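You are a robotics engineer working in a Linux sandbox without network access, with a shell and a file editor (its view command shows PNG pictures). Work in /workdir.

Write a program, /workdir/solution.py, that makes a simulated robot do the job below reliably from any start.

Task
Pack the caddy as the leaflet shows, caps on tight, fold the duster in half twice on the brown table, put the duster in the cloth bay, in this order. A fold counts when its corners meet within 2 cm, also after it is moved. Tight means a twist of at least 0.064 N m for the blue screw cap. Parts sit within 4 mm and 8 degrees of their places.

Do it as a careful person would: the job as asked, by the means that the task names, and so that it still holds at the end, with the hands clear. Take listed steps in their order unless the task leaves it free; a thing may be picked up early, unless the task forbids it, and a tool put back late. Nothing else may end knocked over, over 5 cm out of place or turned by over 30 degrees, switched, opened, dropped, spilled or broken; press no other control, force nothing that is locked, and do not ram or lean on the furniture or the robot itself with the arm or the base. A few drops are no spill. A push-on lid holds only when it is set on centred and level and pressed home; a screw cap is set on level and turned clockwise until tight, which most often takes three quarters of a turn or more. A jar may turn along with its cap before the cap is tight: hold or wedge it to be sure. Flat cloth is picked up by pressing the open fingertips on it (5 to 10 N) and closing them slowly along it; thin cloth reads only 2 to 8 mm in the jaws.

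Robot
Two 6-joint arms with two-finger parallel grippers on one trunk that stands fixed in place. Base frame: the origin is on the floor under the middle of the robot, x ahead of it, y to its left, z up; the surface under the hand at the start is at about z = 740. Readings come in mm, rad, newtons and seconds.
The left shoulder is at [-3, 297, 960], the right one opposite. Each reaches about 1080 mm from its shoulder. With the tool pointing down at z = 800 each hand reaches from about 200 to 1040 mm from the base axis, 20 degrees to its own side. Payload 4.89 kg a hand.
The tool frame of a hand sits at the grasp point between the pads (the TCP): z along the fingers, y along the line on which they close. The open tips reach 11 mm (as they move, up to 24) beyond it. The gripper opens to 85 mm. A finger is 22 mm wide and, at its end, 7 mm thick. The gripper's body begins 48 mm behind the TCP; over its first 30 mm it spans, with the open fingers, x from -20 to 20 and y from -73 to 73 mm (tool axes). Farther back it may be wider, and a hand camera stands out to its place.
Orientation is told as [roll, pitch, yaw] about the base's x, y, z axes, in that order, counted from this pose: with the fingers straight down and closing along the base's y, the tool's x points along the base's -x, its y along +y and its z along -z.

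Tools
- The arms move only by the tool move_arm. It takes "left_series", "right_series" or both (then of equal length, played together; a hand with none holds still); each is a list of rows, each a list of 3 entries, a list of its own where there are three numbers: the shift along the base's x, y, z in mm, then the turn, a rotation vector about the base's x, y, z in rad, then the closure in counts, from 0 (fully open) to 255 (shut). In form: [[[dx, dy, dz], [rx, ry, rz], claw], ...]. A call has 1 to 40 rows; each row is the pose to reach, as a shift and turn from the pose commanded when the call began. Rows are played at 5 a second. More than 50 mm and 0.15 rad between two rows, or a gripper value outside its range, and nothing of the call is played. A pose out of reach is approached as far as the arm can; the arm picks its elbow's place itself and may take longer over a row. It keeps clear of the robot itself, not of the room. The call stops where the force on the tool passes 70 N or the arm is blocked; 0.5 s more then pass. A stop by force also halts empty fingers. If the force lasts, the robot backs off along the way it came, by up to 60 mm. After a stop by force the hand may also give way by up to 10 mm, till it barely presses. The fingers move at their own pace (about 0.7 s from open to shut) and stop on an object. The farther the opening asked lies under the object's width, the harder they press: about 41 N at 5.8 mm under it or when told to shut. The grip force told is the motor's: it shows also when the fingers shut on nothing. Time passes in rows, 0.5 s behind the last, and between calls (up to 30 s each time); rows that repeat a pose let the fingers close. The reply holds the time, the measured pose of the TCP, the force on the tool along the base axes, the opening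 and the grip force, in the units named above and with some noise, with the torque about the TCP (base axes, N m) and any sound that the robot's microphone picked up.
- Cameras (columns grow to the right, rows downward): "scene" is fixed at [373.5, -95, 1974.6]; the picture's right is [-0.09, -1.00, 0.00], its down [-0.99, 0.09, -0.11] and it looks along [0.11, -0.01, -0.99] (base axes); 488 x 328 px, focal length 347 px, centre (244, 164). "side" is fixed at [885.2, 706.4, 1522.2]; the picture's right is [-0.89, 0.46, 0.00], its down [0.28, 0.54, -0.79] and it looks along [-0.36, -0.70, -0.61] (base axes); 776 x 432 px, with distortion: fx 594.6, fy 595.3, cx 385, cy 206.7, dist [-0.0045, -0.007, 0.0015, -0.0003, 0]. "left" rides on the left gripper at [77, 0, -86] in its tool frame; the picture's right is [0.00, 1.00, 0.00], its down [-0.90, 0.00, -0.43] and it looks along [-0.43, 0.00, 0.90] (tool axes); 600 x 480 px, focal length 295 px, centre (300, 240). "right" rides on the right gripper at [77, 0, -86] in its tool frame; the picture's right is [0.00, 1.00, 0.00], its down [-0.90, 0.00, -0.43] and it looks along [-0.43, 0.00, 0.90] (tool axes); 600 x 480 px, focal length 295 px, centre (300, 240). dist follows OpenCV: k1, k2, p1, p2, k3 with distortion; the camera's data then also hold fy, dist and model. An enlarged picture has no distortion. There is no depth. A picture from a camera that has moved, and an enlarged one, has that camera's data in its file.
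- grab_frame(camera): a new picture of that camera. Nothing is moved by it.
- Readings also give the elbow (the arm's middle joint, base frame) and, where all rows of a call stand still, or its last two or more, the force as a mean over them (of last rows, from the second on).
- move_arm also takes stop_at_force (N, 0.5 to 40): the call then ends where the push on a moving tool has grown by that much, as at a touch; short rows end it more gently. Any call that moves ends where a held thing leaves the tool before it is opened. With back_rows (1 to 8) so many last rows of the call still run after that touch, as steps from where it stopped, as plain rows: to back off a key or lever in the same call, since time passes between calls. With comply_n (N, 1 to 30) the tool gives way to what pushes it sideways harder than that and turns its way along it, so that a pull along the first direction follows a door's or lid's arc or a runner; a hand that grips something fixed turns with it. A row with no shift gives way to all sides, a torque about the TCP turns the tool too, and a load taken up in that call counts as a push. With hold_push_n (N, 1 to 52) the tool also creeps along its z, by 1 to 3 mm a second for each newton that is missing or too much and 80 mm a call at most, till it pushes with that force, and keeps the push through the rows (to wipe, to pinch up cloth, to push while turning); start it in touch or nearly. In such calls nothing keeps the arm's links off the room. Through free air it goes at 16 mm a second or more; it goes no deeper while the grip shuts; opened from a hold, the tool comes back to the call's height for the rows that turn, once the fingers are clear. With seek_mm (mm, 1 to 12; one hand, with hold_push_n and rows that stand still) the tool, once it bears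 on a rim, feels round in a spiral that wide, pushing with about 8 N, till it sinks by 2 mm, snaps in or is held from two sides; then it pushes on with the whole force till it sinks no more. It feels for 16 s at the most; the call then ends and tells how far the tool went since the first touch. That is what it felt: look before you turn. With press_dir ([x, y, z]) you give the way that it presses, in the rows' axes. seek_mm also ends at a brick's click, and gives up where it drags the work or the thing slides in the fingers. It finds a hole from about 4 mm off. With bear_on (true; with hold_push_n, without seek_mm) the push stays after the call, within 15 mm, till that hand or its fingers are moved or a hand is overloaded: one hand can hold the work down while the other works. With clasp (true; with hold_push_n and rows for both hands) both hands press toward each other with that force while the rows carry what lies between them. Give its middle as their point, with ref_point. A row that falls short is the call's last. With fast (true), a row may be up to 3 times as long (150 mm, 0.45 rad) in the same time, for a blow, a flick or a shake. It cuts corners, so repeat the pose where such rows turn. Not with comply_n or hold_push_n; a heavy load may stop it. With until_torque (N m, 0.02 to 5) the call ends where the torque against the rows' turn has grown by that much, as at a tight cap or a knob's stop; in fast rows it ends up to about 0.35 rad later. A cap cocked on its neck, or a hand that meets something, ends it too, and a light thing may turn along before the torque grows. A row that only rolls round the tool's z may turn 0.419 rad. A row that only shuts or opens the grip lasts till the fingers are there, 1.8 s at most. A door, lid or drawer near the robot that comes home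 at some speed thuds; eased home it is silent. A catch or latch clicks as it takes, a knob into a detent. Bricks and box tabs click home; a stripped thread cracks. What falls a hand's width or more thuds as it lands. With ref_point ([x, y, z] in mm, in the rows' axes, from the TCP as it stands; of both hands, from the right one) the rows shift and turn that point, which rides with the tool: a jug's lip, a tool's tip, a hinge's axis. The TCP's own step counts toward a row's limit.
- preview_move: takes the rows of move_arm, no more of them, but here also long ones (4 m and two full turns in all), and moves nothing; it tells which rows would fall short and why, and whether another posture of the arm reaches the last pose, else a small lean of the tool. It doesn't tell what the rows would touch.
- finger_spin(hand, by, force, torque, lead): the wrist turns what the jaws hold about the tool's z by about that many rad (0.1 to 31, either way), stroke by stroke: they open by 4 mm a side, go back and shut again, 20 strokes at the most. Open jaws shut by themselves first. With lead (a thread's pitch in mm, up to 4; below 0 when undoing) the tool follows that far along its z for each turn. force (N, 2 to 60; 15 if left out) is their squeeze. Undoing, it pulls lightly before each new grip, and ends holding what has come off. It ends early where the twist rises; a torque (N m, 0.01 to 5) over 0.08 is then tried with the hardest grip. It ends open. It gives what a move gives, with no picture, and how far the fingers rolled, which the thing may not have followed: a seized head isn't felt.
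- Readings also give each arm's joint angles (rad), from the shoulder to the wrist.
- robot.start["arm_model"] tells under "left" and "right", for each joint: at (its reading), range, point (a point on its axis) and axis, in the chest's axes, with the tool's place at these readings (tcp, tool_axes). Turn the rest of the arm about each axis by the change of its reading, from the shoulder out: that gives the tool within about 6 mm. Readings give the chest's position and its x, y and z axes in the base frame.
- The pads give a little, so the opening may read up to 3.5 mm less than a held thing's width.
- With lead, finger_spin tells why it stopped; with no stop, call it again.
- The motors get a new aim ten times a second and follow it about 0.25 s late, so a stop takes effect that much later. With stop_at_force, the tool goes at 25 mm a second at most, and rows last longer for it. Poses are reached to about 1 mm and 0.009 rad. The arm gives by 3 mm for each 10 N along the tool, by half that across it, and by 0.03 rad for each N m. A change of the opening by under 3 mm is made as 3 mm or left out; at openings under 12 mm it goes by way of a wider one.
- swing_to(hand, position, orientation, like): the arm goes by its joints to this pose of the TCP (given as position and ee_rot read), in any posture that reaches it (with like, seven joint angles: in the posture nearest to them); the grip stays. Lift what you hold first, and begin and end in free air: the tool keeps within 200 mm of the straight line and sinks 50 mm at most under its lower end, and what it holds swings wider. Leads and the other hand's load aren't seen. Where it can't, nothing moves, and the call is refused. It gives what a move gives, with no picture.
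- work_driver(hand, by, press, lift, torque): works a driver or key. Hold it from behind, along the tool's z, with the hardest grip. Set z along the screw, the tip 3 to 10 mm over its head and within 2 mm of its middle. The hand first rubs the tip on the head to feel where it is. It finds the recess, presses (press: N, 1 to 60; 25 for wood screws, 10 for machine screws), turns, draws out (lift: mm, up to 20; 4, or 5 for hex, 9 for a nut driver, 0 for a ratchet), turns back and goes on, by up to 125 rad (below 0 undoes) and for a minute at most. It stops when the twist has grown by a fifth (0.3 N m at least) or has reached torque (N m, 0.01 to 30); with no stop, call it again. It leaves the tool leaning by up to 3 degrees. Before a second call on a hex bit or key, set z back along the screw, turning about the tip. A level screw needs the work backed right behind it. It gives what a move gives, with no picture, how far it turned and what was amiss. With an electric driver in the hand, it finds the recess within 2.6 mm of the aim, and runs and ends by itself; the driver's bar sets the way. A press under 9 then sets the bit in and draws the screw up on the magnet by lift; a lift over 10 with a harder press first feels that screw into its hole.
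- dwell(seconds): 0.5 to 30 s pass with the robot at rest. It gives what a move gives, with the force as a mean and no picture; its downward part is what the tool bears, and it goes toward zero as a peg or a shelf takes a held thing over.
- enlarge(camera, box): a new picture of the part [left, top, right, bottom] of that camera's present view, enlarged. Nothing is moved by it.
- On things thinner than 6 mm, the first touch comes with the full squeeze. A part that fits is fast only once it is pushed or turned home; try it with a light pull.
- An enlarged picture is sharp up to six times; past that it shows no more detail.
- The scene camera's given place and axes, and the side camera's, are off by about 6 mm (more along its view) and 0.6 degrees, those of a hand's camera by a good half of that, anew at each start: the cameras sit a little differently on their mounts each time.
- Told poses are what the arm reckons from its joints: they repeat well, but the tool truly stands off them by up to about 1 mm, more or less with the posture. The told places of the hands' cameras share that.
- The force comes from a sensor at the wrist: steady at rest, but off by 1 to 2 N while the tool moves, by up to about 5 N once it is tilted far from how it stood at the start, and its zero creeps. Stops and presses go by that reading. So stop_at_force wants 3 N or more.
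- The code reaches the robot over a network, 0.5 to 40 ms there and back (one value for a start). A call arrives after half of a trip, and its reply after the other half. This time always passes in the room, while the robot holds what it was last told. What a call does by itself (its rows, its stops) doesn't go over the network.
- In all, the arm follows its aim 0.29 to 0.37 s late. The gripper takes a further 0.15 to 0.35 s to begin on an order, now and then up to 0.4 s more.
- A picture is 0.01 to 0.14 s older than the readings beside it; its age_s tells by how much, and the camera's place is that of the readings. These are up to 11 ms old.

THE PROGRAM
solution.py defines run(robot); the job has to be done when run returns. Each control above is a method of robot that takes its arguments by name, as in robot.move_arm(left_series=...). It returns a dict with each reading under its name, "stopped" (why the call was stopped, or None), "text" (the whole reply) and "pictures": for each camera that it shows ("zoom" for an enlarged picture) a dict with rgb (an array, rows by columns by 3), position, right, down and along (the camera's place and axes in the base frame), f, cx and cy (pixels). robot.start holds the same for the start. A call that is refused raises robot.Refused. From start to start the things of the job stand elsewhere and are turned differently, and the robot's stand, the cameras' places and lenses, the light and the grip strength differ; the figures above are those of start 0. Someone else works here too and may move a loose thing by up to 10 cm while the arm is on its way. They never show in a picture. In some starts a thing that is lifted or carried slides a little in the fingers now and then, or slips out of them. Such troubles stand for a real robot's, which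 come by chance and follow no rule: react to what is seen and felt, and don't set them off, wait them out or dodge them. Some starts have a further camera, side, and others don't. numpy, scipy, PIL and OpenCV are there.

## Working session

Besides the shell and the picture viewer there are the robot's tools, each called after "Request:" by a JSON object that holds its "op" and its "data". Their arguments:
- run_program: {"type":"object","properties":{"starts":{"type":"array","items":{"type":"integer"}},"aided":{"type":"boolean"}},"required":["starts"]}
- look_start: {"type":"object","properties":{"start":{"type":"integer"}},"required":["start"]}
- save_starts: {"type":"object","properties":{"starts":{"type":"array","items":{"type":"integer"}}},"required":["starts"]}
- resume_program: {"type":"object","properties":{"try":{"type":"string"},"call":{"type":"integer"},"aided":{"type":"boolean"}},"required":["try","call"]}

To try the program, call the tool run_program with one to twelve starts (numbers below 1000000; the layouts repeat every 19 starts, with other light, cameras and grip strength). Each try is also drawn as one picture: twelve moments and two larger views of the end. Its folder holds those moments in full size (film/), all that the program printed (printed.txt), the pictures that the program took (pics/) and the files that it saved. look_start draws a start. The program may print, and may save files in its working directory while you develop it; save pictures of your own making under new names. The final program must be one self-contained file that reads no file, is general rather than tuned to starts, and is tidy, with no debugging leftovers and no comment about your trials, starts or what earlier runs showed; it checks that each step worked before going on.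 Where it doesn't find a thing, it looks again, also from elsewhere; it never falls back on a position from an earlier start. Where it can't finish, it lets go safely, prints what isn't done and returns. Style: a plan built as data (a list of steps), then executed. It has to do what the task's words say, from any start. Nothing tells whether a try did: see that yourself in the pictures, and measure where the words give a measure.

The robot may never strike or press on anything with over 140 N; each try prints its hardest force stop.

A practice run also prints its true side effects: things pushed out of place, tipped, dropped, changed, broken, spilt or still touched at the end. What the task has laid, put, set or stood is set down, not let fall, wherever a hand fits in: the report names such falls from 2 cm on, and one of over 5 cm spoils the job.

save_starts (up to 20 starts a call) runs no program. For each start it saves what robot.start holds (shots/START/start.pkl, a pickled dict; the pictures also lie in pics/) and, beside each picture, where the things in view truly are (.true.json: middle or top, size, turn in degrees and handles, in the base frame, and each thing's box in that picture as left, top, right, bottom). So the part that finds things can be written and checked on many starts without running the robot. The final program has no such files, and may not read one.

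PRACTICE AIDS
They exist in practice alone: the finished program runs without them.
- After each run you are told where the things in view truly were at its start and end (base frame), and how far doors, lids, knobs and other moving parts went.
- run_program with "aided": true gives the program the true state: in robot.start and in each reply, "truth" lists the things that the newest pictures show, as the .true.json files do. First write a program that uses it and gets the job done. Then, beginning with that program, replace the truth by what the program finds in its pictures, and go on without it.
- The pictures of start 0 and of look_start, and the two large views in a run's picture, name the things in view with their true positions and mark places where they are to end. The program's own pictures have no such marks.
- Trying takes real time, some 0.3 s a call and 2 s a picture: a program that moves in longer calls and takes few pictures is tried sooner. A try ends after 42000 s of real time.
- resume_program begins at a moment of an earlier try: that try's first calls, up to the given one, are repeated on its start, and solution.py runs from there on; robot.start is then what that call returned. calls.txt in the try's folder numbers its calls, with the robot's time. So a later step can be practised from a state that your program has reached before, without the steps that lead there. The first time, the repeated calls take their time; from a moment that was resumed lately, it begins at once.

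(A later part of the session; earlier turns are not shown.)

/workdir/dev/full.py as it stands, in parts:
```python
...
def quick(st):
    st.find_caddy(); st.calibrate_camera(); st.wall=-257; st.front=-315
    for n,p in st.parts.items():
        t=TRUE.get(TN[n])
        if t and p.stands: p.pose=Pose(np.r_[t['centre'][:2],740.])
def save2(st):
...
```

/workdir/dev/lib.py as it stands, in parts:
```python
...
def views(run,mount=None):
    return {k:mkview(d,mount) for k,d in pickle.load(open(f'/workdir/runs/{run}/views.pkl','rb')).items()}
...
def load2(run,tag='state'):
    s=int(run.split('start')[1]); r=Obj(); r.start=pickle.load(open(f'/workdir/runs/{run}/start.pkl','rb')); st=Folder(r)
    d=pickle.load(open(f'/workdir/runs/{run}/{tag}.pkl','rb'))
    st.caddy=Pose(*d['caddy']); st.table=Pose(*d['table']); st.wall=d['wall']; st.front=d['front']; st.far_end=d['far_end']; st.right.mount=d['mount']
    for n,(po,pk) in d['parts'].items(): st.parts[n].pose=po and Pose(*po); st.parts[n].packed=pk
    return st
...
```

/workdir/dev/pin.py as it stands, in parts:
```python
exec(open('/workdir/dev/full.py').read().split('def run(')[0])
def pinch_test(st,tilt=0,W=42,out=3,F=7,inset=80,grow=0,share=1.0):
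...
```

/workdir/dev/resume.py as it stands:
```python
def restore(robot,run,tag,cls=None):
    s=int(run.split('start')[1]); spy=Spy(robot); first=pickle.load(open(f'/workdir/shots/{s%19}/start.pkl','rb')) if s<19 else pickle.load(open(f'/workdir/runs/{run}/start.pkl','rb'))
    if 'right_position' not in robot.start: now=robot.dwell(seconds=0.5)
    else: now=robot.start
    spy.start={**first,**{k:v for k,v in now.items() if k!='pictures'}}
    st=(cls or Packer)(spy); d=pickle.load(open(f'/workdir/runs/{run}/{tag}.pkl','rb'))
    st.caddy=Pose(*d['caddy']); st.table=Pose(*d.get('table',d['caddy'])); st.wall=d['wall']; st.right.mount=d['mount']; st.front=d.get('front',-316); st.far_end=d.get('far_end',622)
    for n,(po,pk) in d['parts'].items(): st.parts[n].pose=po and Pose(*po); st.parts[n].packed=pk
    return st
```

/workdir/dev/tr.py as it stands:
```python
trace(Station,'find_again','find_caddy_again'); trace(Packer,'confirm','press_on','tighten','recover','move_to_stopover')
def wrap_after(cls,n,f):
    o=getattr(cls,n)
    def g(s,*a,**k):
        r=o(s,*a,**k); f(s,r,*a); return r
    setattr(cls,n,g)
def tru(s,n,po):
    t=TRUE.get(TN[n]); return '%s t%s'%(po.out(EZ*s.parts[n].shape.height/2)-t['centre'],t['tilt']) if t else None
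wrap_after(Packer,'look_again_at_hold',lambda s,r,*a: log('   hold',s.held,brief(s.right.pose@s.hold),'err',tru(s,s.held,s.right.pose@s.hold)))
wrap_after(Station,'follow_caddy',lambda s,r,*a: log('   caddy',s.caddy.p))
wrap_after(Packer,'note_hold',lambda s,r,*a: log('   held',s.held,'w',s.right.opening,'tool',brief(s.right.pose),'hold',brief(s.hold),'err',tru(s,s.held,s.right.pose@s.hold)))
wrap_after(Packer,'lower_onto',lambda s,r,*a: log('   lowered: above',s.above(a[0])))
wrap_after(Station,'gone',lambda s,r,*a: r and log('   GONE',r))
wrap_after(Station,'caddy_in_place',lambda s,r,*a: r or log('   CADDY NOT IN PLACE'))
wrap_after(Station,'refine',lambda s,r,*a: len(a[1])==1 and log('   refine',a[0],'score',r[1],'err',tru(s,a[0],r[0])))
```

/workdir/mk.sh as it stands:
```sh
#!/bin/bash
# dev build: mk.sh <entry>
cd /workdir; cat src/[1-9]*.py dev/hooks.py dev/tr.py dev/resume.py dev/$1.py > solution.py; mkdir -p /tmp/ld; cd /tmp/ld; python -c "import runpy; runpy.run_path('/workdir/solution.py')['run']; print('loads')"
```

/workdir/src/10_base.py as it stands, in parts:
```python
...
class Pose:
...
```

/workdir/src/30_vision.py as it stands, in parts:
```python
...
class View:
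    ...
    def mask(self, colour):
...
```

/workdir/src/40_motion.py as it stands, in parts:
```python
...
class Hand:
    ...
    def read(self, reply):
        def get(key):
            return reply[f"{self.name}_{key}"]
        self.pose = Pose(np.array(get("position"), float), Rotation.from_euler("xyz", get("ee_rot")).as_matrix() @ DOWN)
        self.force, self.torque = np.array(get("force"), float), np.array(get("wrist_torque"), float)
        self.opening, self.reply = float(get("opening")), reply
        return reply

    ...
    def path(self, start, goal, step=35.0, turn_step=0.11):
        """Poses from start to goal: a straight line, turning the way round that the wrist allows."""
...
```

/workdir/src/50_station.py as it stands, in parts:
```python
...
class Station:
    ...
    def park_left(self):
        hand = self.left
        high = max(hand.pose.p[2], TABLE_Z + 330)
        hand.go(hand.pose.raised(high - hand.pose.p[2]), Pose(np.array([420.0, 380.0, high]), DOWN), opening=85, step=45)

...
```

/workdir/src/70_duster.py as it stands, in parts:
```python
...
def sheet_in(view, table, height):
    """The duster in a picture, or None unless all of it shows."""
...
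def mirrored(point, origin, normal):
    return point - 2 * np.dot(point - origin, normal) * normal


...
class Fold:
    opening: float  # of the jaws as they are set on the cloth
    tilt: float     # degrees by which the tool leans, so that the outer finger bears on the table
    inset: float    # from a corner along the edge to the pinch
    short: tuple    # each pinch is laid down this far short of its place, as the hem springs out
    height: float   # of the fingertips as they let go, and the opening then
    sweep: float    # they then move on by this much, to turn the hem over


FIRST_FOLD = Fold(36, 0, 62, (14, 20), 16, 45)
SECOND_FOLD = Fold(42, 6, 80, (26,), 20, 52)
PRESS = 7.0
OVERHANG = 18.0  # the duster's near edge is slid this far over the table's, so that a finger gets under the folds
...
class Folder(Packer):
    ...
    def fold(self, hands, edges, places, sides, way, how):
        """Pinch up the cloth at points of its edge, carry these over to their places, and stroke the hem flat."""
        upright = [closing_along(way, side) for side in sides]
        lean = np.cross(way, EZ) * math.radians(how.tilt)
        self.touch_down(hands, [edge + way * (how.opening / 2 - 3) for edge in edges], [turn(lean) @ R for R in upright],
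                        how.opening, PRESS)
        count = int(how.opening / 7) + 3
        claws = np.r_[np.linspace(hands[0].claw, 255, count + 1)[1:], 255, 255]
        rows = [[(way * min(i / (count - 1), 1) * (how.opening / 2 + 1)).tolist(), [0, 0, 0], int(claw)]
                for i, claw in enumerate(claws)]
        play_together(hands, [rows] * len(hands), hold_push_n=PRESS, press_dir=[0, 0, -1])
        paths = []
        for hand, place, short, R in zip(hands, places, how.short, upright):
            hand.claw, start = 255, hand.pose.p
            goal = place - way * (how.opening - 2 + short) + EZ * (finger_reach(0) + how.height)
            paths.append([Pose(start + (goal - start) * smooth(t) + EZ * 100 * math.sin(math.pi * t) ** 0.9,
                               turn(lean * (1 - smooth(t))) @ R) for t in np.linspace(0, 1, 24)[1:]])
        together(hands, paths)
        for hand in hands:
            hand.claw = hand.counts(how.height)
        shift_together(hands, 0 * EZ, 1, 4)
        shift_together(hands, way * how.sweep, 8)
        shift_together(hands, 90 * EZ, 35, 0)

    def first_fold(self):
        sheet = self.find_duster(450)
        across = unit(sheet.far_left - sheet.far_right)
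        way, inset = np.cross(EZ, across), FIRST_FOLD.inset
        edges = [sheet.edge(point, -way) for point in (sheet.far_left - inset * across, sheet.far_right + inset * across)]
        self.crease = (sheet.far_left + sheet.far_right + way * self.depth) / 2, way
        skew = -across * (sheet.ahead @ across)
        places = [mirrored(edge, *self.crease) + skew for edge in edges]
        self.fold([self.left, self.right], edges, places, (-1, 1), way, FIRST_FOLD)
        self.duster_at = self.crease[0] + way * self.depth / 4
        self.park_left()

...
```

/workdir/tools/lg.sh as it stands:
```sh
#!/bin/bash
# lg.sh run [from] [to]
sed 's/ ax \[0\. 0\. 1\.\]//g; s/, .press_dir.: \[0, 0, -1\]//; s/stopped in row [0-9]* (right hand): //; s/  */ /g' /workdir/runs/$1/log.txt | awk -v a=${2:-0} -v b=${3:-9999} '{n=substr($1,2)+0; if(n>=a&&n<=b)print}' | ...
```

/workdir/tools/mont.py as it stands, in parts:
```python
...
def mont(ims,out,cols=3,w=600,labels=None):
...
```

View /workdir/view/b.png

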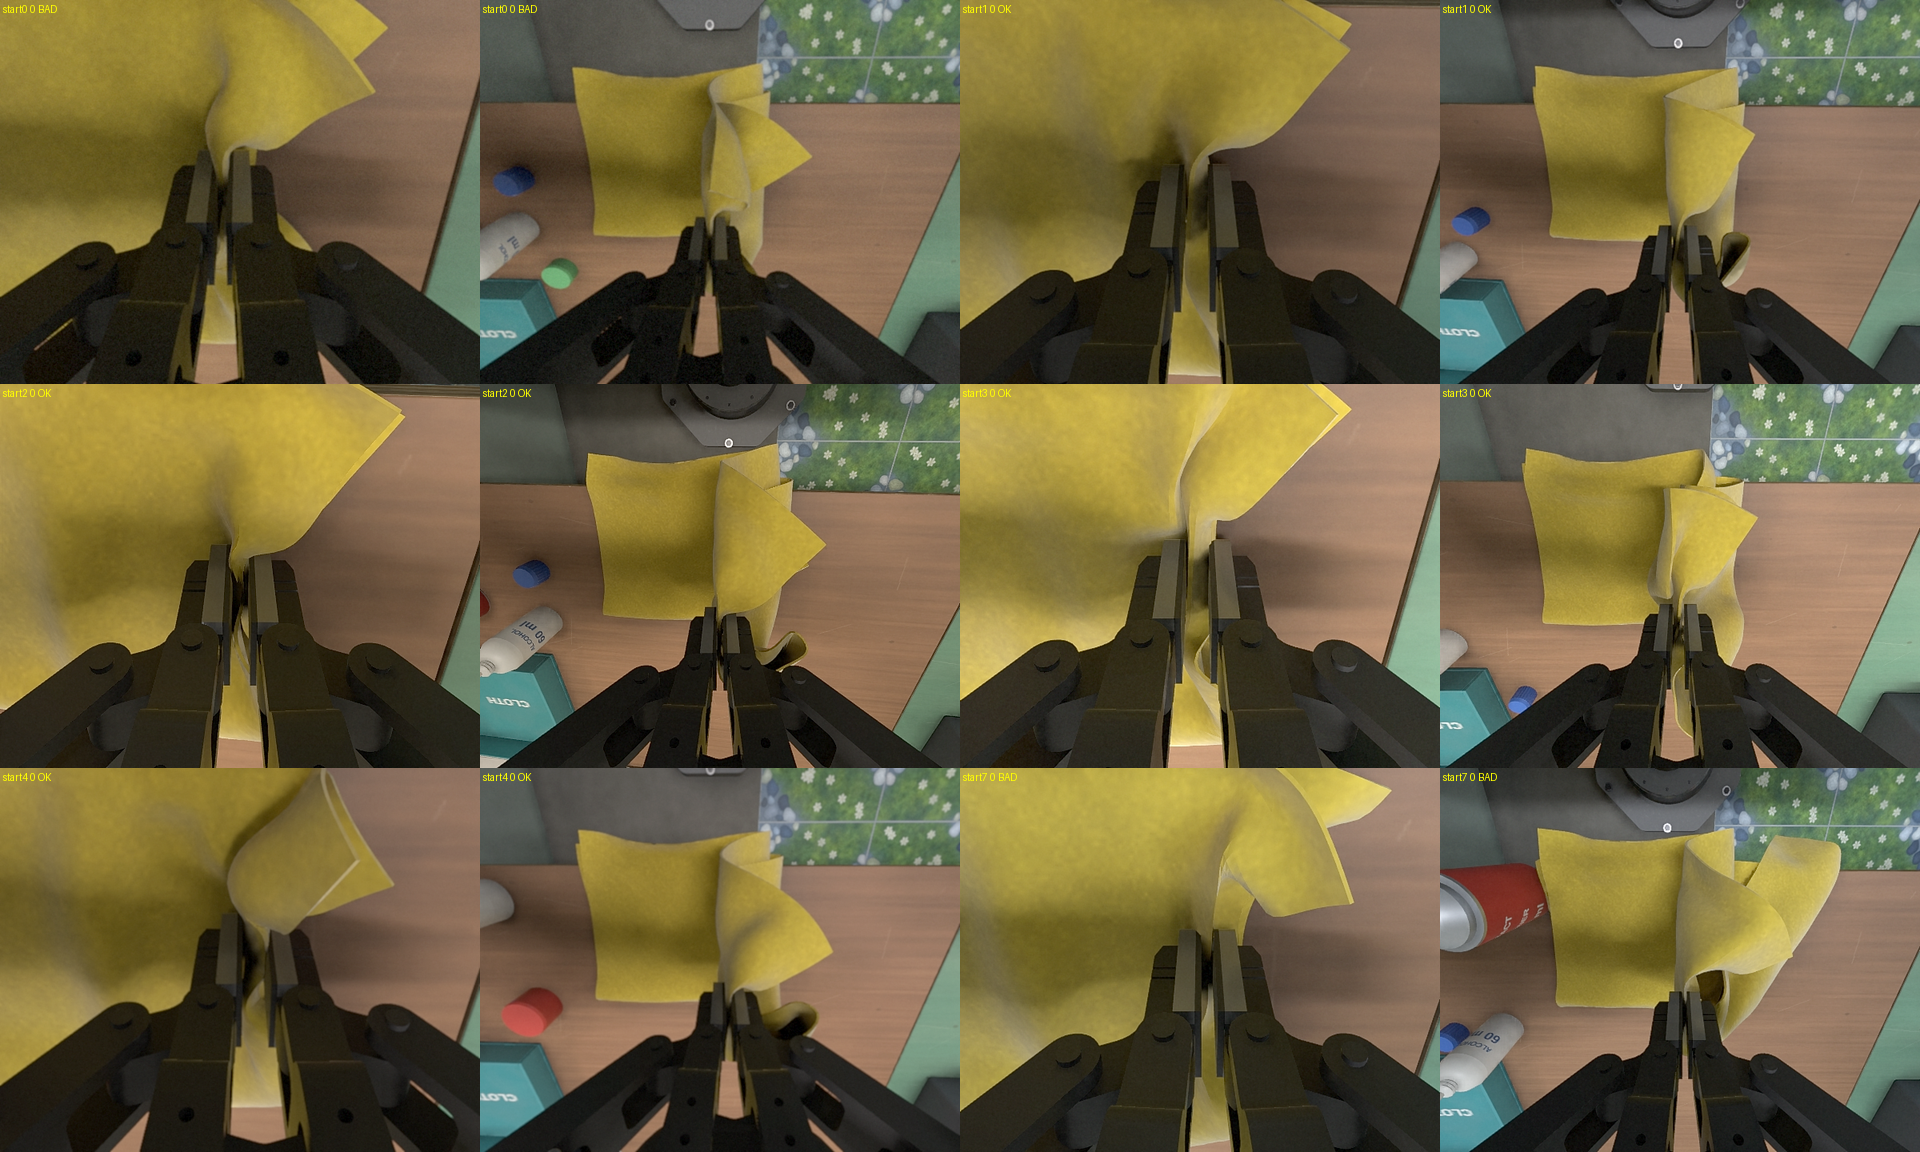

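```bash
cd /workdir && cat > dev/v4.py <<'E'
import sys,re; exec(open('/workdir/dev/lib.py').read())
ims=[];ks=[]
for run in sys.argv[1:]:
    vs=views(run); st=load2(run)
    for k in sorted(vs)[-5:-1]:
        v=vs[k]; im=v.rgb.copy(); m=v.mask('yellow'); im[m]=(im[m]*.5+(128,0,128)).astype(np.uint8); ims.append(im); ks.append('%s %d %s'%(run[4:],k,sheet_in(v,st.table,4) is not None))
mont(ims,'/workdir/view/b.png',4,400,ks)
E
python dev/v4.py 031_start0 031_start1 031_start4
```

```text
(no output)
```

View /workdir/view/b.png

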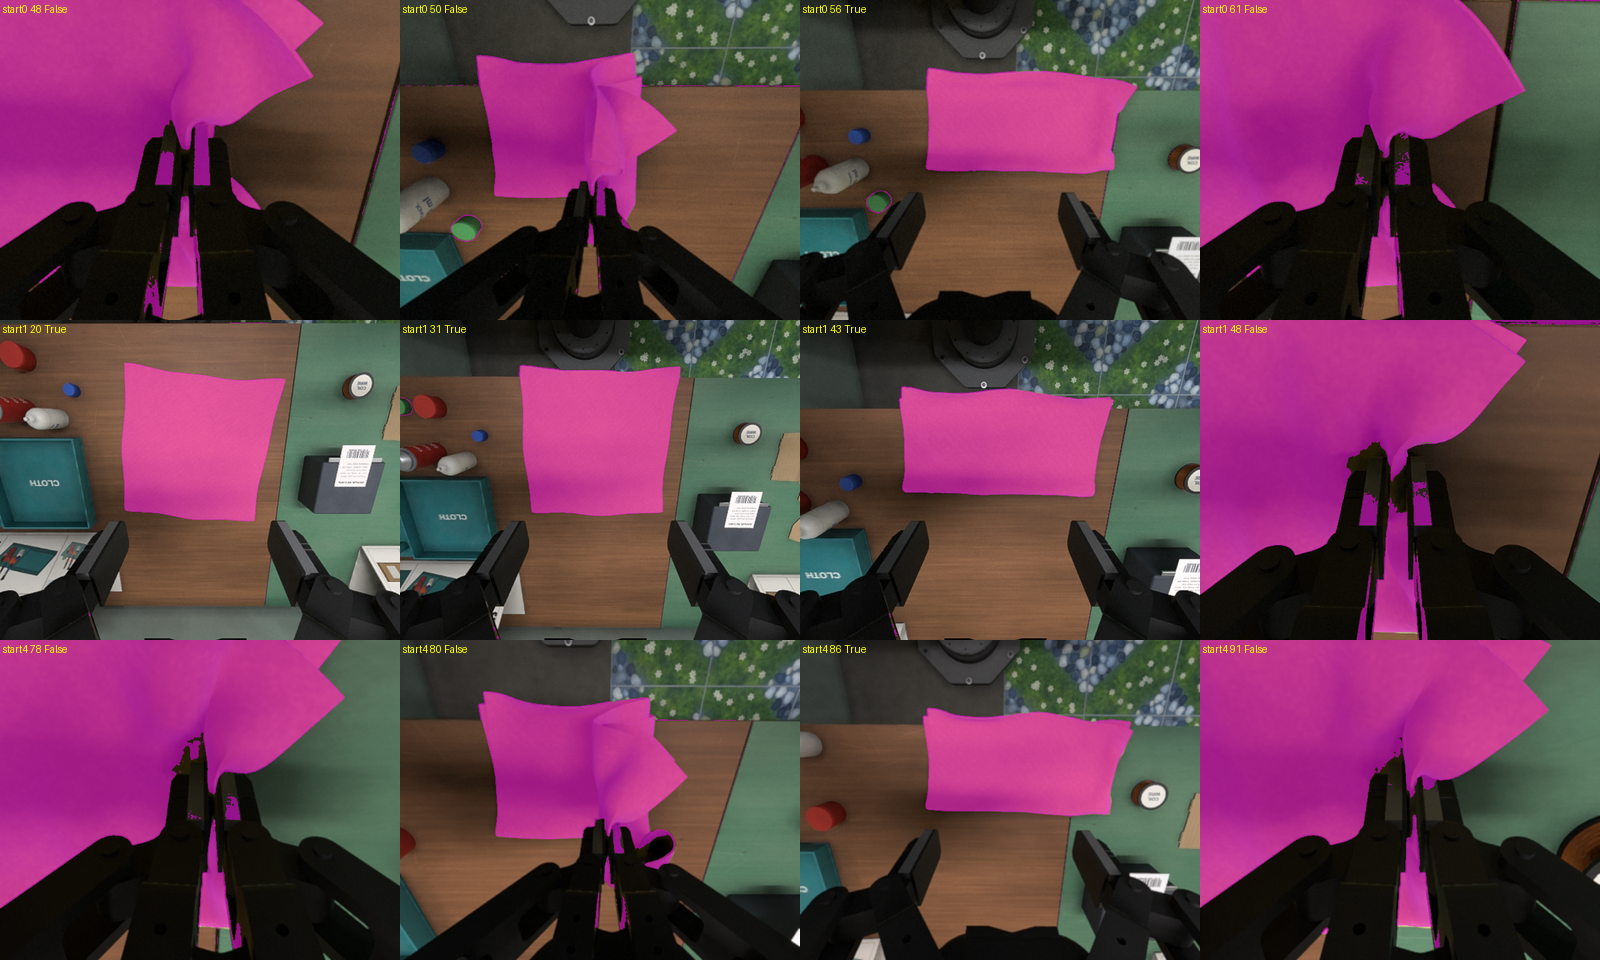

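```bash
cd /workdir && tail -7 runs/031_start1/calls.txt | cut -c1-250; tools/lg.sh 031_start1 51 | cut -c1-330; W=330 tools/lg.sh 031_start0 66 68
```

```text
53 169.4 s move_arm
54 170.6 s move_arm
55 172.2 s move_arm
56 173.1 s move_arm
57 174.0 s move_arm
58 175.0 s move_arm
59 175.9 s move_arm
[54 171s] move_arm {} -> ['right hand out of reach, approached as far as the arm can: row 2 (row 2: the arm would meet the other arm; short by 15.0 mm and 0.0 rad)'] [401.9 263.6 805.8] F [ 0. -0.5 0. ] Tz -0.0
[55 172s] move_arm {} -> ['right hand out of reach, approached as far as the arm can: row 1 (row 1: the arm would meet the other arm; short by 12.0 mm and 0.0 rad)'] [401.9 263.6 805.9] F [-0.2 -0.4 0.1] Tz -0.
[56 173s] move_arm {} -> ['right hand out of reach, approached as far as the arm can: row 1 (row 1: the arm would meet the other arm; short by 9.0 mm and 0.0 rad)'] [401.9 263.6 805.9] F [ 0.5 -0.5 0.4] Tz -0.0
[57 174s] move_arm {} -> ['right hand out of reach, approached as far as the arm can: row 1 (row 1: the arm would meet the other arm; short by 9.0 mm and 0.0 rad)'] [401.9 263.6 805.9] F [ 0.2 -0.1 0.4] Tz -0.0
[58 175s] move_arm {} -> ['right hand out of reach, approached as far as the arm can: row 1 (row 1: the arm would meet the other arm; short by 9.0 mm and 0.0 rad)'] [401.9 263.6 805.9] F [ 0.3 -0.4 0.3] Tz -0.0
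[59 176s] move_arm {} -> ['right hand out of reach, approached as far as the arm can: row 1 (row 1: the arm would meet the other arm; short by 9.0 mm and 0.0 rad)'] [401.9 263.6 805.9] F [ 0.3 -0.1 0.3] Tz -0.0
[59 176s] END real 702s
[66 189s] move_arm {} -> ['right hand out of reach, approached as far as the arm can: row 5 (row 5: the arm would meet the other arm; short by 9.0 mm and 0.0 rad)'] [450.8 270. 777.2] F [ 0.1 -0.2 -0.2] Tz -0.01 w 20.40
[67 190s] move_arm {} -> ['right hand out of reach, approached as far as the arm can: row 1 (row 1: the arm would meet the other arm; short by 13.0 mm and 0.0 rad)'] [450.7 269.8 778.4] F [ 0.1 -0.3 -0.1] Tz 0.00 w 20.40
[68 191s] move_arm {} -> ['right hand out of reach, approached as far as the arm can: row 1 (row 1: the arm would meet the other arm; short by 11.0 mm and 0.0 rad)'] [450.7 269.8 778.4] F [ 0. -0.1 -0.1] Tz 0.01 w 84.80
```

```bash
cd /workdir && python - <<'E'
import sys; sys.path.insert(0,'tools'); from ed import *
f='src/70_duster.py'
sub(f,'''    tilt: float     # degrees''','''    outside: float  # the outer finger is set this far beyond the hem
    tilt: float     # degrees''')
sub(f,'Fold(36, 0, 62,','Fold(36, 3, 0, 62,'); sub(f,'Fold(42, 6, 80,','Fold(46, 7, 1.5, 80,')
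sub(f,'(how.opening / 2 - 3) for edge','(how.opening / 2 - how.outside) for edge')
sub(f,'(how.opening - 2 + short)','(how.opening - how.outside + 1 + short)')
sub(f,'''        skew = -across * (sheet.ahead @ across)
        places = [mirrored(edge, *self.crease) + skew for edge in edges]
''','''        places = [mirrored(edge, *self.crease) for edge in edges]
''')
sub('src/50_station.py','[420.0, 380.0, high]','[420.0, 520.0, high]')
E
cat > dev/variant <<'E'
{0:dict(),1:dict(depth=20),2:dict(push=5),3:dict(),4:dict(depth=20),5:dict(push=5),
7:dict(top=-4),9:dict(depth=20,top=-4),10:dict(OVERHANG=16),12:dict(OVERHANG=16,depth=20),16:dict(top=6),17:dict(OVERHANG=20,depth=20)}
E
python - <<'E'
import re
f='/workdir/dev/full.py'; s=open(f).read()
s=s.replace("        if t and p.stands: p.pose=Pose(np.r_[t['centre'][:2],740.])","        if t and p.stands: p.pose=Pose(np.r_[t['centre'][:2],740.])")
open(f,'w').write(s)
E
./mk.sh cloth
```

```text
loads
```

```bash
cd /workdir && ./mk.sh full
```

```text
loads
```

Request:
{"op": "run_program", "data": {"starts": [19,20,21,22,23,24,26,28,29,31,35,36], "aided": true}}

```text
start 19: the program crashed; ended at 91 s after 33 calls; force stops 0; side effects: kit swabs is still touched; picture: runs/032_start19/film.png
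truly, at the start (base frame, mm): dropper bottle middle [524.0, -175.0, 785.0], turned 159.0 degrees; red spray can middle [521.0, -246.0, 793.0], turned -53.0 degrees; dust blower middle [550.0, -386.0, 796.0], turned -77.0 degrees; polish jar middle [549.0, -483.0, 764.0], turned -93.0 degrees; swab tube middle [526.0, -563.0, 778.0], turned -131.0 degrees; soft dusting brush middle [442.0, -434.0, 759.0], turned -2.0 degrees; stiff flux brush middle [478.0, -435.0, 759.0], turned -2.0 degrees; blue screw cap middle [465.0, -153.0, 750.0], turned -114.0 degrees; red snap cap middle [433.0, -266.0, 755.0], turned -157.0 degrees; green push cap middle [587.0, -145.0, 748.0], turned 104.0 degrees; duster middle [630.0, 72.0, 741.0], its own corners [[440.0, 213.0, 742.0], [489.0, -107.0, 741.0], [809.0, -63.0, 741.0], [760.0, 256.0, 741.0]], 100% lying open; brown table top [744.0, -170.0, 740.0], turned -90.0 degrees; cloth bay top [709.0, -283.0, 746.0], turned -90.0 degrees; brush rest middle [461.0, -420.0, 749.0], turned -92.0 degrees; teal caddy middle [709.0, -360.0, 766.0], turned -90.0 degrees
truly, at the end (base frame, mm): dropper bottle middle [524.0, -175.0, 785.0], turned 159.0 degrees; red spray can middle [521.0, -246.0, 793.0], turned -53.0 degrees; dust blower middle [550.0, -386.0, 796.0], turned -77.0 degrees; polish jar middle [549.0, -483.0, 764.0], turned -93.0 degrees; swab tube middle [777.0, -500.0, 819.0], turned -130.0 degrees; soft dusting brush middle [442.0, -434.0, 759.0], turned -2.0 degrees; stiff flux brush middle [478.0, -435.0, 759.0], turned -2.0 degrees; blue screw cap middle [465.0, -153.0, 750.0], turned -114.0 degrees; red snap cap middle [433.0, -266.0, 755.0], turned -157.0 degrees; green push cap middle [587.0, -145.0,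 748.0], turned 104.0 degrees; duster middle [630.0, 72.0, 741.0], its own corners [[440.0, 213.0, 742.0], [489.0, -107.0, 741.0], [809.0, -63.0, 741.0], [760.0, 256.0, 741.0]], 100% lying open; brown table top [744.0, -170.0, 740.0], turned -90.0 degrees; cloth bay top [709.0, -283.0, 746.0], turned -90.0 degrees; teal caddy middle [709.0, -360.0, 766.0], turned -90.0 degrees; cleaning kit leaflet middle [967.0, -317.0, 873.0], turned -92.0 degrees; brush rest middle [461.0, -420.0, 749.0], turned -92.0 degrees
truly, parts that move: mailer right front ear turns from 90 (shut) to 0 (open) degrees: -0 at the start, -0 to -0 on the way, -0 at the end; mailer right inner wall turns from 90 (shut) to 0 (open) degrees: 0 at the start, 0 to 0 on the way, 0 at the end
Traceback (most recent call last):
  File "solution.py", line 1931, in run
    try: steps(st,PLAN)
         ~~~~~^^^^^^^^^
  File "solution.py", line 1922, in steps
    getattr(st,m)(*a); save2(st); break
    ~~~~~~~~~~~~~^^^^
  File "solution.py", line 1348, in seat
    self.take_aim(self.seat_pose(seat).p + EZ * depth)
    ~~~~~~~~~~~~~^^^^^^^^^^^^^^^^^^^^^^^^^^^^^^^^^^^^^
  File "solution.py", line 1324, in take_aim
    self.look_again_at_hold(view)
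    ~~~~~~~~~~~~~~~~~~~~~~~^^^^^^
  File "solution.py", line 1857, in g
    r=o(s,*a,**k); f(s,r,*a); return r
  File "solution.py", line 1238, in look_again_at_hold
    fits = [(fit([view], shape, pose, [slide(across, 0, 0.5), *freedoms], self.screens(pose), pads), gain)
             ~~~^^^^^^^^^^^^^^^^^^^^^^^^^^^^^^^^^^^^^^^^^^^^^^^^^^^^^^^^^^^^^^^^^^^^^^^^^^^^^^^^^^^
  File "solution.py", line 1842, in fit
    cv2.putText(im,'q%.2f'%r[1],(5,470),0,.6,(255,255,0),2); cv2.imwrite('fit_%03d_%s.jpg'%(v.call,'c' if shape is CADDY else '%d'%shape.height),im[...,::-1])
                                                                                                                                   ^^^^^^^^^^^^
AttributeError: 'Squeezed' object has no attribute 'height'

start 20: the program crashed; ended at 90 s after 33 calls; force stops 0; side effects: kit swabs is still touched; picture: runs/032_start20/film.png
truly, at the start (base frame, mm): dropper bottle middle [515.0, -220.0, 785.0], turned 104.0 degrees; red spray can middle [499.0, -285.0, 793.0], turned -97.0 degrees; dust blower middle [504.0, -374.0, 796.0], turned -99.0 degrees; polish jar middle [503.0, -467.0, 764.0], turned -89.0 degrees; swab tube middle [515.0, -548.0, 778.0], turned -178.0 degrees; soft dusting brush middle [380.0, -454.0, 759.0], turned 5.0 degrees; stiff flux brush middle [416.0, -451.0, 759.0], turned 5.0 degrees; blue screw cap middle [461.0, -177.0, 750.0], turned -1.0 degrees; red snap cap middle [403.0, -265.0, 755.0], turned -92.0 degrees; green push cap middle [402.0, -334.0, 748.0], turned 150.0 degrees; duster middle [589.0, 70.0, 741.0], its own corners [[439.0, 253.0, 742.0], [410.0, -69.0, 741.0], [731.0, -105.0, 741.0], [760.0, 217.0, 741.0]], 100% lying open; brown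 table top [694.0, -170.0, 740.0], turned -90.0 degrees; cloth bay top [659.0, -283.0, 746.0], turned -90.0 degrees; brush rest middle [398.0, -438.0, 749.0], turned -85.0 degrees; label middle [602.0, 375.0, 815.0], turned -90.0 degrees; teal caddy middle [659.0, -360.0, 766.0], turned -90.0 degrees
truly, at the end (base frame, mm): dropper bottle middle [515.0, -220.0, 785.0], turned 104.0 degrees; red spray can middle [499.0, -285.0, 793.0], turned -97.0 degrees; dust blower middle [504.0, -374.0, 796.0], turned -99.0 degrees; polish jar middle [503.0, -467.0, 764.0], turned -89.0 degrees; swab tube middle [727.0, -500.0, 818.0], turned -178.0 degrees; soft dusting brush middle [380.0, -454.0, 759.0], turned 5.0 degrees; stiff flux brush middle [416.0, -451.0, 759.0], turned 5.0 degrees; blue screw cap middle [461.0, -177.0, 750.0], turned -1.0 degrees; red snap cap middle [403.0, -265.0, 755.0], turned -92.0 degrees; green push cap middle [402.0, -334.0, 748.0], turned 150.0 degrees; duster middle [589.0, 70.0, 741.0], its own corners [[439.0, 253.0, 742.0], [410.0, -69.0, 741.0], [731.0, -105.0, 741.0], [760.0, 217.0, 741.0]], 100% lying open; brown table top [694.0, -170.0, 740.0], turned -90.0 degrees; cloth bay top [659.0, -283.0, 746.0], turned -90.0 degrees; teal caddy middle [659.0, -360.0, 766.0], turned -90.0 degrees; cleaning kit leaflet middle [889.0, -353.0, 873.0], turned -90.0 degrees; mailer right front ear middle [417.0, 589.0, 741.0], turned to -0.0 degrees (shut 90.0, open 0.0)
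truly, parts that move: mailer right front ear turns from 90 (shut) to 0 (open) degrees: -0 at the start, -0 to -0 on the way, -0 at the end; mailer right inner wall turns from 90 (shut) to 0 (open) degrees: 0 at the start, 0 to 0 on the way, 0 at the end
Traceback (most recent call last):
  File "solution.py", line 1931, in run
    try: steps(st,PLAN)
         ~~~~~^^^^^^^^^
  File "solution.py", line 1922, in steps
    getattr(st,m)(*a); save2(st); break
    ~~~~~~~~~~~~~^^^^
  File "solution.py", line 1348, in seat
    self.take_aim(self.seat_pose(seat).p + EZ * depth)
    ~~~~~~~~~~~~~^^^^^^^^^^^^^^^^^^^^^^^^^^^^^^^^^^^^^
  File "solution.py", line 1324, in take_aim
    self.look_again_at_hold(view)
    ~~~~~~~~~~~~~~~~~~~~~~~^^^^^^
  File "solution.py", line 1857, in g
    r=o(s,*a,**k); f(s,r,*a); return r
  File "solution.py", line 1238, in look_again_at_hold
    fits = [(fit([view], shape, pose, [slide(across, 0, 0.5), *freedoms], self.screens(pose), pads), gain)
             ~~~^^^^^^^^^^^^^^^^^^^^^^^^^^^^^^^^^^^^^^^^^^^^^^^^^^^^^^^^^^^^^^^^^^^^^^^^^^^^^^^^^^^
  File "solution.py", line 1842, in fit
    cv2.putText(im,'q%.2f'%r[1],(5,470),0,.6,(255,255,0),2); cv2.imwrite('fit_%03d_%s.jpg'%(v.call,'c' if shape is CADDY else '%d'%shape.height),im[...,::-1])
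                                                                                                                                   ^^^^^^^^^^^^
AttributeError: 'Squeezed' object has no attribute 'height'

start 21: the program crashed; ended at 90 s after 33 calls; force stops 0; side effects: kit swabs is still touched; picture: runs/032_start21/film.png
truly, at the start (base frame, mm): dropper bottle middle [447.0, -169.0, 785.0], turned -148.0 degrees; red spray can middle [425.0, -260.0, 793.0], turned -79.0 degrees; dust blower middle [445.0, -377.0, 796.0], turned -66.0 degrees; polish jar middle [442.0, -506.0, 764.0], turned -73.0 degrees; swab tube middle [500.0, -574.0, 778.0], turned 102.0 degrees; soft dusting brush middle [337.0, -445.0, 759.0], turned 5.0 degrees; stiff flux brush middle [373.0, -442.0, 759.0], turned 5.0 degrees; blue screw cap middle [382.0, -158.0, 750.0], turned 176.0 degrees; red snap cap middle [341.0, -270.0, 755.0], turned -101.0 degrees; green push cap middle [371.0, -337.0, 748.0], turned -84.0 degrees; duster middle [538.0, 67.0, 741.0], its own corners [[350.0, 212.0, 742.0], [394.0, -109.0, 741.0], [715.0, -72.0, 741.0], [671.0, 249.0, 741.0]], 100% lying open; brown table top [644.0, -170.0, 740.0], turned -90.0 degrees; cloth bay top [609.0, -283.0, 746.0], turned -90.0 degrees; brush rest middle [355.0, -428.0, 749.0], turned -85.0 degrees; teal caddy middle [609.0, -360.0, 766.0], turned -90.0 degrees; cleaning kit leaflet middle [859.0, -245.0, 873.0], turned -87.0 degrees
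truly, at the end (base frame, mm): dropper bottle middle [447.0, -169.0, 785.0], turned -148.0 degrees; red spray can middle [425.0, -260.0, 793.0], turned -79.0 degrees; dust blower middle [445.0, -377.0, 796.0], turned -66.0 degrees; polish jar middle [442.0, -506.0, 764.0], turned -73.0 degrees; swab tube middle [677.0, -499.0, 818.0], turned 103.0 degrees; soft dusting brush middle [337.0, -445.0, 759.0], turned 5.0 degrees; stiff flux brush middle [373.0, -442.0, 759.0], turned 5.0 degrees; blue screw cap middle [382.0, -158.0, 750.0], turned 176.0 degrees; red snap cap middle [341.0, -270.0, 755.0], turned -101.0 degrees; green push cap middle [371.0, -337.0, 748.0], turned -84.0 degrees; duster middle [538.0, 67.0, 741.0], its own corners [[350.0, 212.0, 742.0], [394.0, -109.0, 741.0], [715.0, -72.0, 741.0], [671.0, 249.0, 741.0]], 100% lying open; brown table top [644.0, -170.0, 740.0], turned -90.0 degrees; cloth bay top [609.0, -283.0, 746.0], turned -90.0 degrees; teal caddy middle [609.0, -360.0, 766.0], turned -90.0 degrees; cleaning kit leaflet middle [859.0, -245.0, 873.0], turned -87.0 degrees; label middle [552.0, 375.0, 815.0], turned -90.0 degrees
truly, parts that move: mailer right inner wall turns from 90 (shut) to 0 (open) degrees: 0 at the start, 0 to 0 on the way, 0 at the end; mailer right wall top turns from 90 (shut) to 0 (open) degrees: 0 at the start, 0 to 0 on the way, 0 at the end
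Traceback (most recent call last):
  File "solution.py", line 1931, in run
    try: steps(st,PLAN)
         ~~~~~^^^^^^^^^
  File "solution.py", line 1922, in steps
    getattr(st,m)(*a); save2(st); break
    ~~~~~~~~~~~~~^^^^
  File "solution.py", line 1348, in seat
    self.take_aim(self.seat_pose(seat).p + EZ * depth)
    ~~~~~~~~~~~~~^^^^^^^^^^^^^^^^^^^^^^^^^^^^^^^^^^^^^
  File "solution.py", line 1324, in take_aim
    self.look_again_at_hold(view)
    ~~~~~~~~~~~~~~~~~~~~~~~^^^^^^
  File "solution.py", line 1857, in g
    r=o(s,*a,**k); f(s,r,*a); return r
  File "solution.py", line 1238, in look_again_at_hold
    fits = [(fit([view], shape, pose, [slide(across, 0, 0.5), *freedoms], self.screens(pose), pads), gain)
             ~~~^^^^^^^^^^^^^^^^^^^^^^^^^^^^^^^^^^^^^^^^^^^^^^^^^^^^^^^^^^^^^^^^^^^^^^^^^^^^^^^^^^^
  File "solution.py", line 1842, in fit
    cv2.putText(im,'q%.2f'%r[1],(5,470),0,.6,(255,255,0),2); cv2.imwrite('fit_%03d_%s.jpg'%(v.call,'c' if shape is CADDY else '%d'%shape.height),im[...,::-1])
                                                                                                                                   ^^^^^^^^^^^^
AttributeError: 'Squeezed' object has no attribute 'height'

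start 22: the program crashed; ended at 94 s after 33 calls; force stops 0; side effects: kit swabs is still touched; picture: runs/032_start22/film.png
truly, at the start (base frame, mm): dropper bottle middle [615.0, -258.0, 785.0], turned -92.0 degrees; red spray can middle [586.0, -331.0, 793.0], turned -90.0 degrees; dust blower middle [604.0, -444.0, 796.0], turned -102.0 degrees; polish jar middle [602.0, -536.0, 764.0], turned -87.0 degrees; swab tube middle [499.0, -617.0, 778.0], turned -28.0 degrees; soft dusting brush middle [486.0, -509.0, 759.0], turned 0.0 degrees; stiff flux brush middle [522.0, -509.0, 759.0], turned 0.0 degrees; blue screw cap middle [699.0, -194.0, 750.0], turned -167.0 degrees; red snap cap middle [510.0, -319.0, 755.0], turned 51.0 degrees; green push cap middle [527.0, -398.0, 748.0], turned 42.0 degrees; duster middle [707.0, -5.0, 741.0], its own corners [[530.0, 153.0, 742.0], [550.0, -170.0, 741.0], [873.0, -156.0, 741.0], [853.0, 166.0, 741.0]], 100% lying open; brown table top [794.0, -220.0, 740.0], turned -90.0 degrees; cloth bay top [759.0, -333.0, 746.0], turned -90.0 degrees; brush rest middle [505.0, -494.0, 749.0], turned -90.0 degrees; label middle [702.0, 325.0, 815.0], turned -90.0 degrees; label feeder middle [745.0, 325.0, 777.0], turned -90.0 degrees
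truly, at the end (base frame, mm): dropper bottle middle [615.0, -258.0, 785.0], turned -92.0 degrees; red spray can middle [586.0, -331.0, 793.0], turned -90.0 degrees; dust blower middle [604.0, -444.0, 796.0], turned -102.0 degrees; polish jar middle [602.0, -536.0, 764.0], turned -87.0 degrees; swab tube middle [827.0, -550.0, 819.0], turned -28.0 degrees; soft dusting brush middle [486.0, -509.0, 759.0], turned 0.0 degrees; stiff flux brush middle [522.0, -509.0, 759.0], turned 0.0 degrees; blue screw cap middle [699.0, -194.0, 750.0], turned -167.0 degrees; red snap cap middle [510.0, -319.0, 755.0], turned 51.0 degrees; green push cap middle [527.0, -398.0, 748.0], turned 42.0 degrees; duster middle [707.0, -5.0, 741.0], its own corners [[530.0, 153.0, 742.0], [550.0, -170.0, 741.0], [873.0, -156.0, 741.0], [853.0, 166.0, 741.0]], 100% lying open; brown table top [794.0, -220.0, 740.0], turned -90.0 degrees; cloth bay top [759.0, -333.0, 746.0], turned -90.0 degrees; teal caddy middle [759.0, -410.0, 766.0], turned -90.0 degrees; cleaning kit leaflet middle [999.0, -317.0, 873.0], turned -90.0 degrees; brush rest middle [505.0, -494.0, 749.0], turned -90.0 degrees
truly, parts that move: mailer right front ear turns from 90 (shut) to 0 (open) degrees: -0 at the start, -0 to -0 on the way, -0 at the end; mailer right outer wall turns from 90 (shut) to 0 (open) degrees: -0 at the start, -0 to -0 on the way, -0 at the end; mailer right wall top turns from 90 (shut) to 0 (open) degrees: 0 at the start, 0 to 0 on the way, 0 at the end
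Traceback (most recent call last):
  File "solution.py", line 1931, in run
    try: steps(st,PLAN)
         ~~~~~^^^^^^^^^
  File "solution.py", line 1922, in steps
    getattr(st,m)(*a); save2(st); break
    ~~~~~~~~~~~~~^^^^
  File "solution.py", line 1348, in seat
    self.take_aim(self.seat_pose(seat).p + EZ * depth)
    ~~~~~~~~~~~~~^^^^^^^^^^^^^^^^^^^^^^^^^^^^^^^^^^^^^
  File "solution.py", line 1324, in take_aim
    self.look_again_at_hold(view)
    ~~~~~~~~~~~~~~~~~~~~~~~^^^^^^
  File "solution.py", line 1857, in g
    r=o(s,*a,**k); f(s,r,*a); return r
  File "solution.py", line 1238, in look_again_at_hold
    fits = [(fit([view], shape, pose, [slide(across, 0, 0.5), *freedoms], self.screens(pose), pads), gain)
             ~~~^^^^^^^^^^^^^^^^^^^^^^^^^^^^^^^^^^^^^^^^^^^^^^^^^^^^^^^^^^^^^^^^^^^^^^^^^^^^^^^^^^^
  File "solution.py", line 1842, in fit
    cv2.putText(im,'q%.2f'%r[1],(5,470),0,.6,(255,255,0),2); cv2.imwrite('fit_%03d_%s.jpg'%(v.call,'c' if shape is CADDY else '%d'%shape.height),im[...,::-1])
                                                                                                                                   ^^^^^^^^^^^^
AttributeError: 'Squeezed' object has no attribute 'height'

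start 23: the program crashed; ended at 153 s after 46 calls; force stops 0; side effects: kit swabs is still touched; picture: runs/032_start23/film.png
truly, at the start (base frame, mm): dropper bottle middle [474.0, -166.0, 785.0], turned 12.0 degrees; red spray can middle [602.0, -267.0, 793.0], turned -123.0 degrees; dust blower middle [589.0, -367.0, 796.0], turned -97.0 degrees; polish jar middle [593.0, -483.0, 764.0], turned -112.0 degrees; swab tube middle [577.0, -556.0, 778.0], turned -37.0 degrees; soft dusting brush middle [494.0, -460.0, 759.0], turned 0.0 degrees; stiff flux brush middle [530.0, -460.0, 759.0], turned 0.0 degrees; blue screw cap middle [538.0, -230.0, 750.0], turned 104.0 degrees; red snap cap middle [593.0, -157.0, 755.0], turned -96.0 degrees; green push cap middle [526.0, -328.0, 748.0], turned -92.0 degrees; duster middle [669.0, 82.0, 741.0], its own corners [[504.0, 251.0, 742.0], [503.0, -73.0, 741.0], [826.0, -80.0, 741.0], [827.0, 243.0, 741.0]], 100% lying open; brown table top [794.0, -170.0, 740.0], turned -90.0 degrees; cloth bay top [759.0, -283.0, 746.0], turned -90.0 degrees; brush rest middle [513.0, -445.0, 749.0], turned -90.0 degrees; label middle [702.0, 375.0, 815.0], turned -90.0 degrees; teal caddy middle [759.0, -360.0, 766.0], turned -90.0 degrees
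truly, at the end (base frame, mm): dropper bottle middle [474.0, -166.0, 785.0], turned 12.0 degrees; red spray can middle [602.0, -267.0, 793.0], turned -123.0 degrees; dust blower middle [589.0, -367.0, 796.0], turned -97.0 degrees; polish jar middle [593.0, -483.0, 764.0], turned -112.0 degrees; swab tube middle [828.0, -499.0, 818.0], turned -37.0 degrees; soft dusting brush middle [494.0, -460.0, 759.0], turned 0.0 degrees; stiff flux brush middle [530.0, -460.0, 759.0], turned 0.0 degrees; blue screw cap middle [538.0, -230.0, 750.0], turned 104.0 degrees; red snap cap middle [593.0, -157.0, 755.0], turned -96.0 degrees; green push cap middle [526.0, -328.0, 748.0], turned -92.0 degrees; duster middle [669.0, 82.0, 741.0], its own corners [[504.0, 251.0, 742.0], [503.0, -73.0, 741.0], [826.0, -80.0, 741.0], [827.0, 243.0, 741.0]], 100% lying open; brown table top [794.0, -170.0, 740.0], turned -90.0 degrees; cloth bay top [759.0, -283.0, 746.0], turned -90.0 degrees; teal caddy middle [759.0, -360.0, 766.0], turned -90.0 degrees; cleaning kit leaflet middle [1008.0, -326.0, 873.0], turned -85.0 degrees; brush rest middle [513.0, -445.0, 749.0], turned -90.0 degrees
truly, parts that move: mailer right outer wall turns from 90 (shut) to 0 (open) degrees: -0 at the start, -0 to -0 on the way, -0 at the end; mailer front wall turns from 90 (shut) to 0 (open) degrees: 0 at the start, 0 to 0 on the way, 0 at the end
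Traceback (most recent call last):
  File "solution.py", line 1931, in run
    try: steps(st,PLAN)
         ~~~~~^^^^^^^^^
  File "solution.py", line 1922, in steps
    getattr(st,m)(*a); save2(st); break
    ~~~~~~~~~~~~~^^^^
  File "solution.py", line 1348, in seat
    self.take_aim(self.seat_pose(seat).p + EZ * depth)
    ~~~~~~~~~~~~~^^^^^^^^^^^^^^^^^^^^^^^^^^^^^^^^^^^^^
  File "solution.py", line 1324, in take_aim
    self.look_again_at_hold(view)
    ~~~~~~~~~~~~~~~~~~~~~~~^^^^^^
  File "solution.py", line 1857, in g
    r=o(s,*a,**k); f(s,r,*a); return r
  File "solution.py", line 1238, in look_again_at_hold
    fits = [(fit([view], shape, pose, [slide(across, 0, 0.5), *freedoms], self.screens(pose), pads), gain)
             ~~~^^^^^^^^^^^^^^^^^^^^^^^^^^^^^^^^^^^^^^^^^^^^^^^^^^^^^^^^^^^^^^^^^^^^^^^^^^^^^^^^^^^
  File "solution.py", line 1842, in fit
    cv2.putText(im,'q%.2f'%r[1],(5,470),0,.6,(255,255,0),2); cv2.imwrite('fit_%03d_%s.jpg'%(v.call,'c' if shape is CADDY else '%d'%shape.height),im[...,::-1])
                                                                                                                                   ^^^^^^^^^^^^
AttributeError: 'Squeezed' object has no attribute 'height'

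start 24: the program crashed; ended at 92 s after 33 calls; force stops 0; side effects: kit swabs is still touched; picture: runs/032_start24/film.png
truly, at the start (base frame, mm): dropper bottle middle [490.0, -253.0, 785.0], turned -91.0 degrees; red spray can middle [410.0, -316.0, 793.0], turned -112.0 degrees; dust blower middle [463.0, -393.0, 796.0], turned -94.0 degrees; polish jar middle [505.0, -500.0, 764.0], turned -76.0 degrees; swab tube middle [474.0, -586.0, 778.0], turned 179.0 degrees; soft dusting brush middle [390.0, -510.0, 759.0], turned -2.0 degrees; stiff flux brush middle [426.0, -512.0, 759.0], turned -2.0 degrees; blue screw cap middle [426.0, -248.0, 750.0], turned 37.0 degrees; red snap cap middle [378.0, -186.0, 755.0], turned -165.0 degrees; green push cap middle [385.0, -390.0, 748.0], turned -117.0 degrees; duster middle [568.0, 45.0, 741.0], its own corners [[392.0, 204.0, 742.0], [411.0, -119.0, 741.0], [733.0, -107.0, 741.0], [715.0, 215.0, 741.0]], 100% lying open; brown table top [694.0, -220.0, 740.0], turned -90.0 degrees; cloth bay top [659.0, -333.0, 746.0], turned -90.0 degrees; brush rest middle [410.0, -496.0, 749.0], turned -92.0 degrees; label middle [602.0, 325.0, 815.0], turned -90.0 degrees; label feeder middle [645.0, 325.0, 777.0], turned -90.0 degrees
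truly, at the end (base frame, mm): dropper bottle middle [490.0, -253.0, 785.0], turned -91.0 degrees; red spray can middle [410.0, -316.0, 793.0], turned -112.0 degrees; dust blower middle [463.0, -393.0, 796.0], turned -94.0 degrees; polish jar middle [505.0, -500.0, 764.0], turned -76.0 degrees; swab tube middle [728.0, -551.0, 819.0], turned 179.0 degrees; soft dusting brush middle [390.0, -510.0, 759.0], turned -2.0 degrees; stiff flux brush middle [426.0, -512.0, 759.0], turned -2.0 degrees; blue screw cap middle [426.0, -248.0, 750.0], turned 37.0 degrees; red snap cap middle [378.0, -186.0, 755.0], turned -165.0 degrees; green push cap middle [385.0, -390.0, 748.0], turned -117.0 degrees; duster middle [568.0, 45.0, 741.0], its own corners [[392.0, 204.0, 742.0], [411.0, -119.0, 741.0], [733.0, -107.0, 741.0], [715.0, 215.0, 741.0]], 100% lying open; brown table top [694.0, -220.0, 740.0], turned -90.0 degrees; cloth bay top [659.0, -333.0, 746.0], turned -90.0 degrees; teal caddy middle [659.0, -410.0, 766.0], turned -90.0 degrees; cleaning kit leaflet middle [917.0, -297.0, 873.0], turned -91.0 degrees; mailer right front ear middle [417.0, 539.0, 741.0], turned to -0.0 degrees (shut 90.0, open 0.0)
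truly, parts that move: mailer right front ear turns from 90 (shut) to 0 (open) degrees: -0 at the start, -0 to -0 on the way, -0 at the end; mailer right outer wall turns from 90 (shut) to 0 (open) degrees: -0 at the start, -0 to -0 on the way, -0 at the end; mailer right wall top turns from 90 (shut) to 0 (open) degrees: 0 at the start, 0 to 0 on the way, 0 at the end
Traceback (most recent call last):
  File "solution.py", line 1931, in run
    try: steps(st,PLAN)
         ~~~~~^^^^^^^^^
  File "solution.py", line 1922, in steps
    getattr(st,m)(*a); save2(st); break
    ~~~~~~~~~~~~~^^^^
  File "solution.py", line 1348, in seat
    self.take_aim(self.seat_pose(seat).p + EZ * depth)
    ~~~~~~~~~~~~~^^^^^^^^^^^^^^^^^^^^^^^^^^^^^^^^^^^^^
  File "solution.py", line 1324, in take_aim
    self.look_again_at_hold(view)
    ~~~~~~~~~~~~~~~~~~~~~~~^^^^^^
  File "solution.py", line 1857, in g
    r=o(s,*a,**k); f(s,r,*a); return r
  File "solution.py", line 1238, in look_again_at_hold
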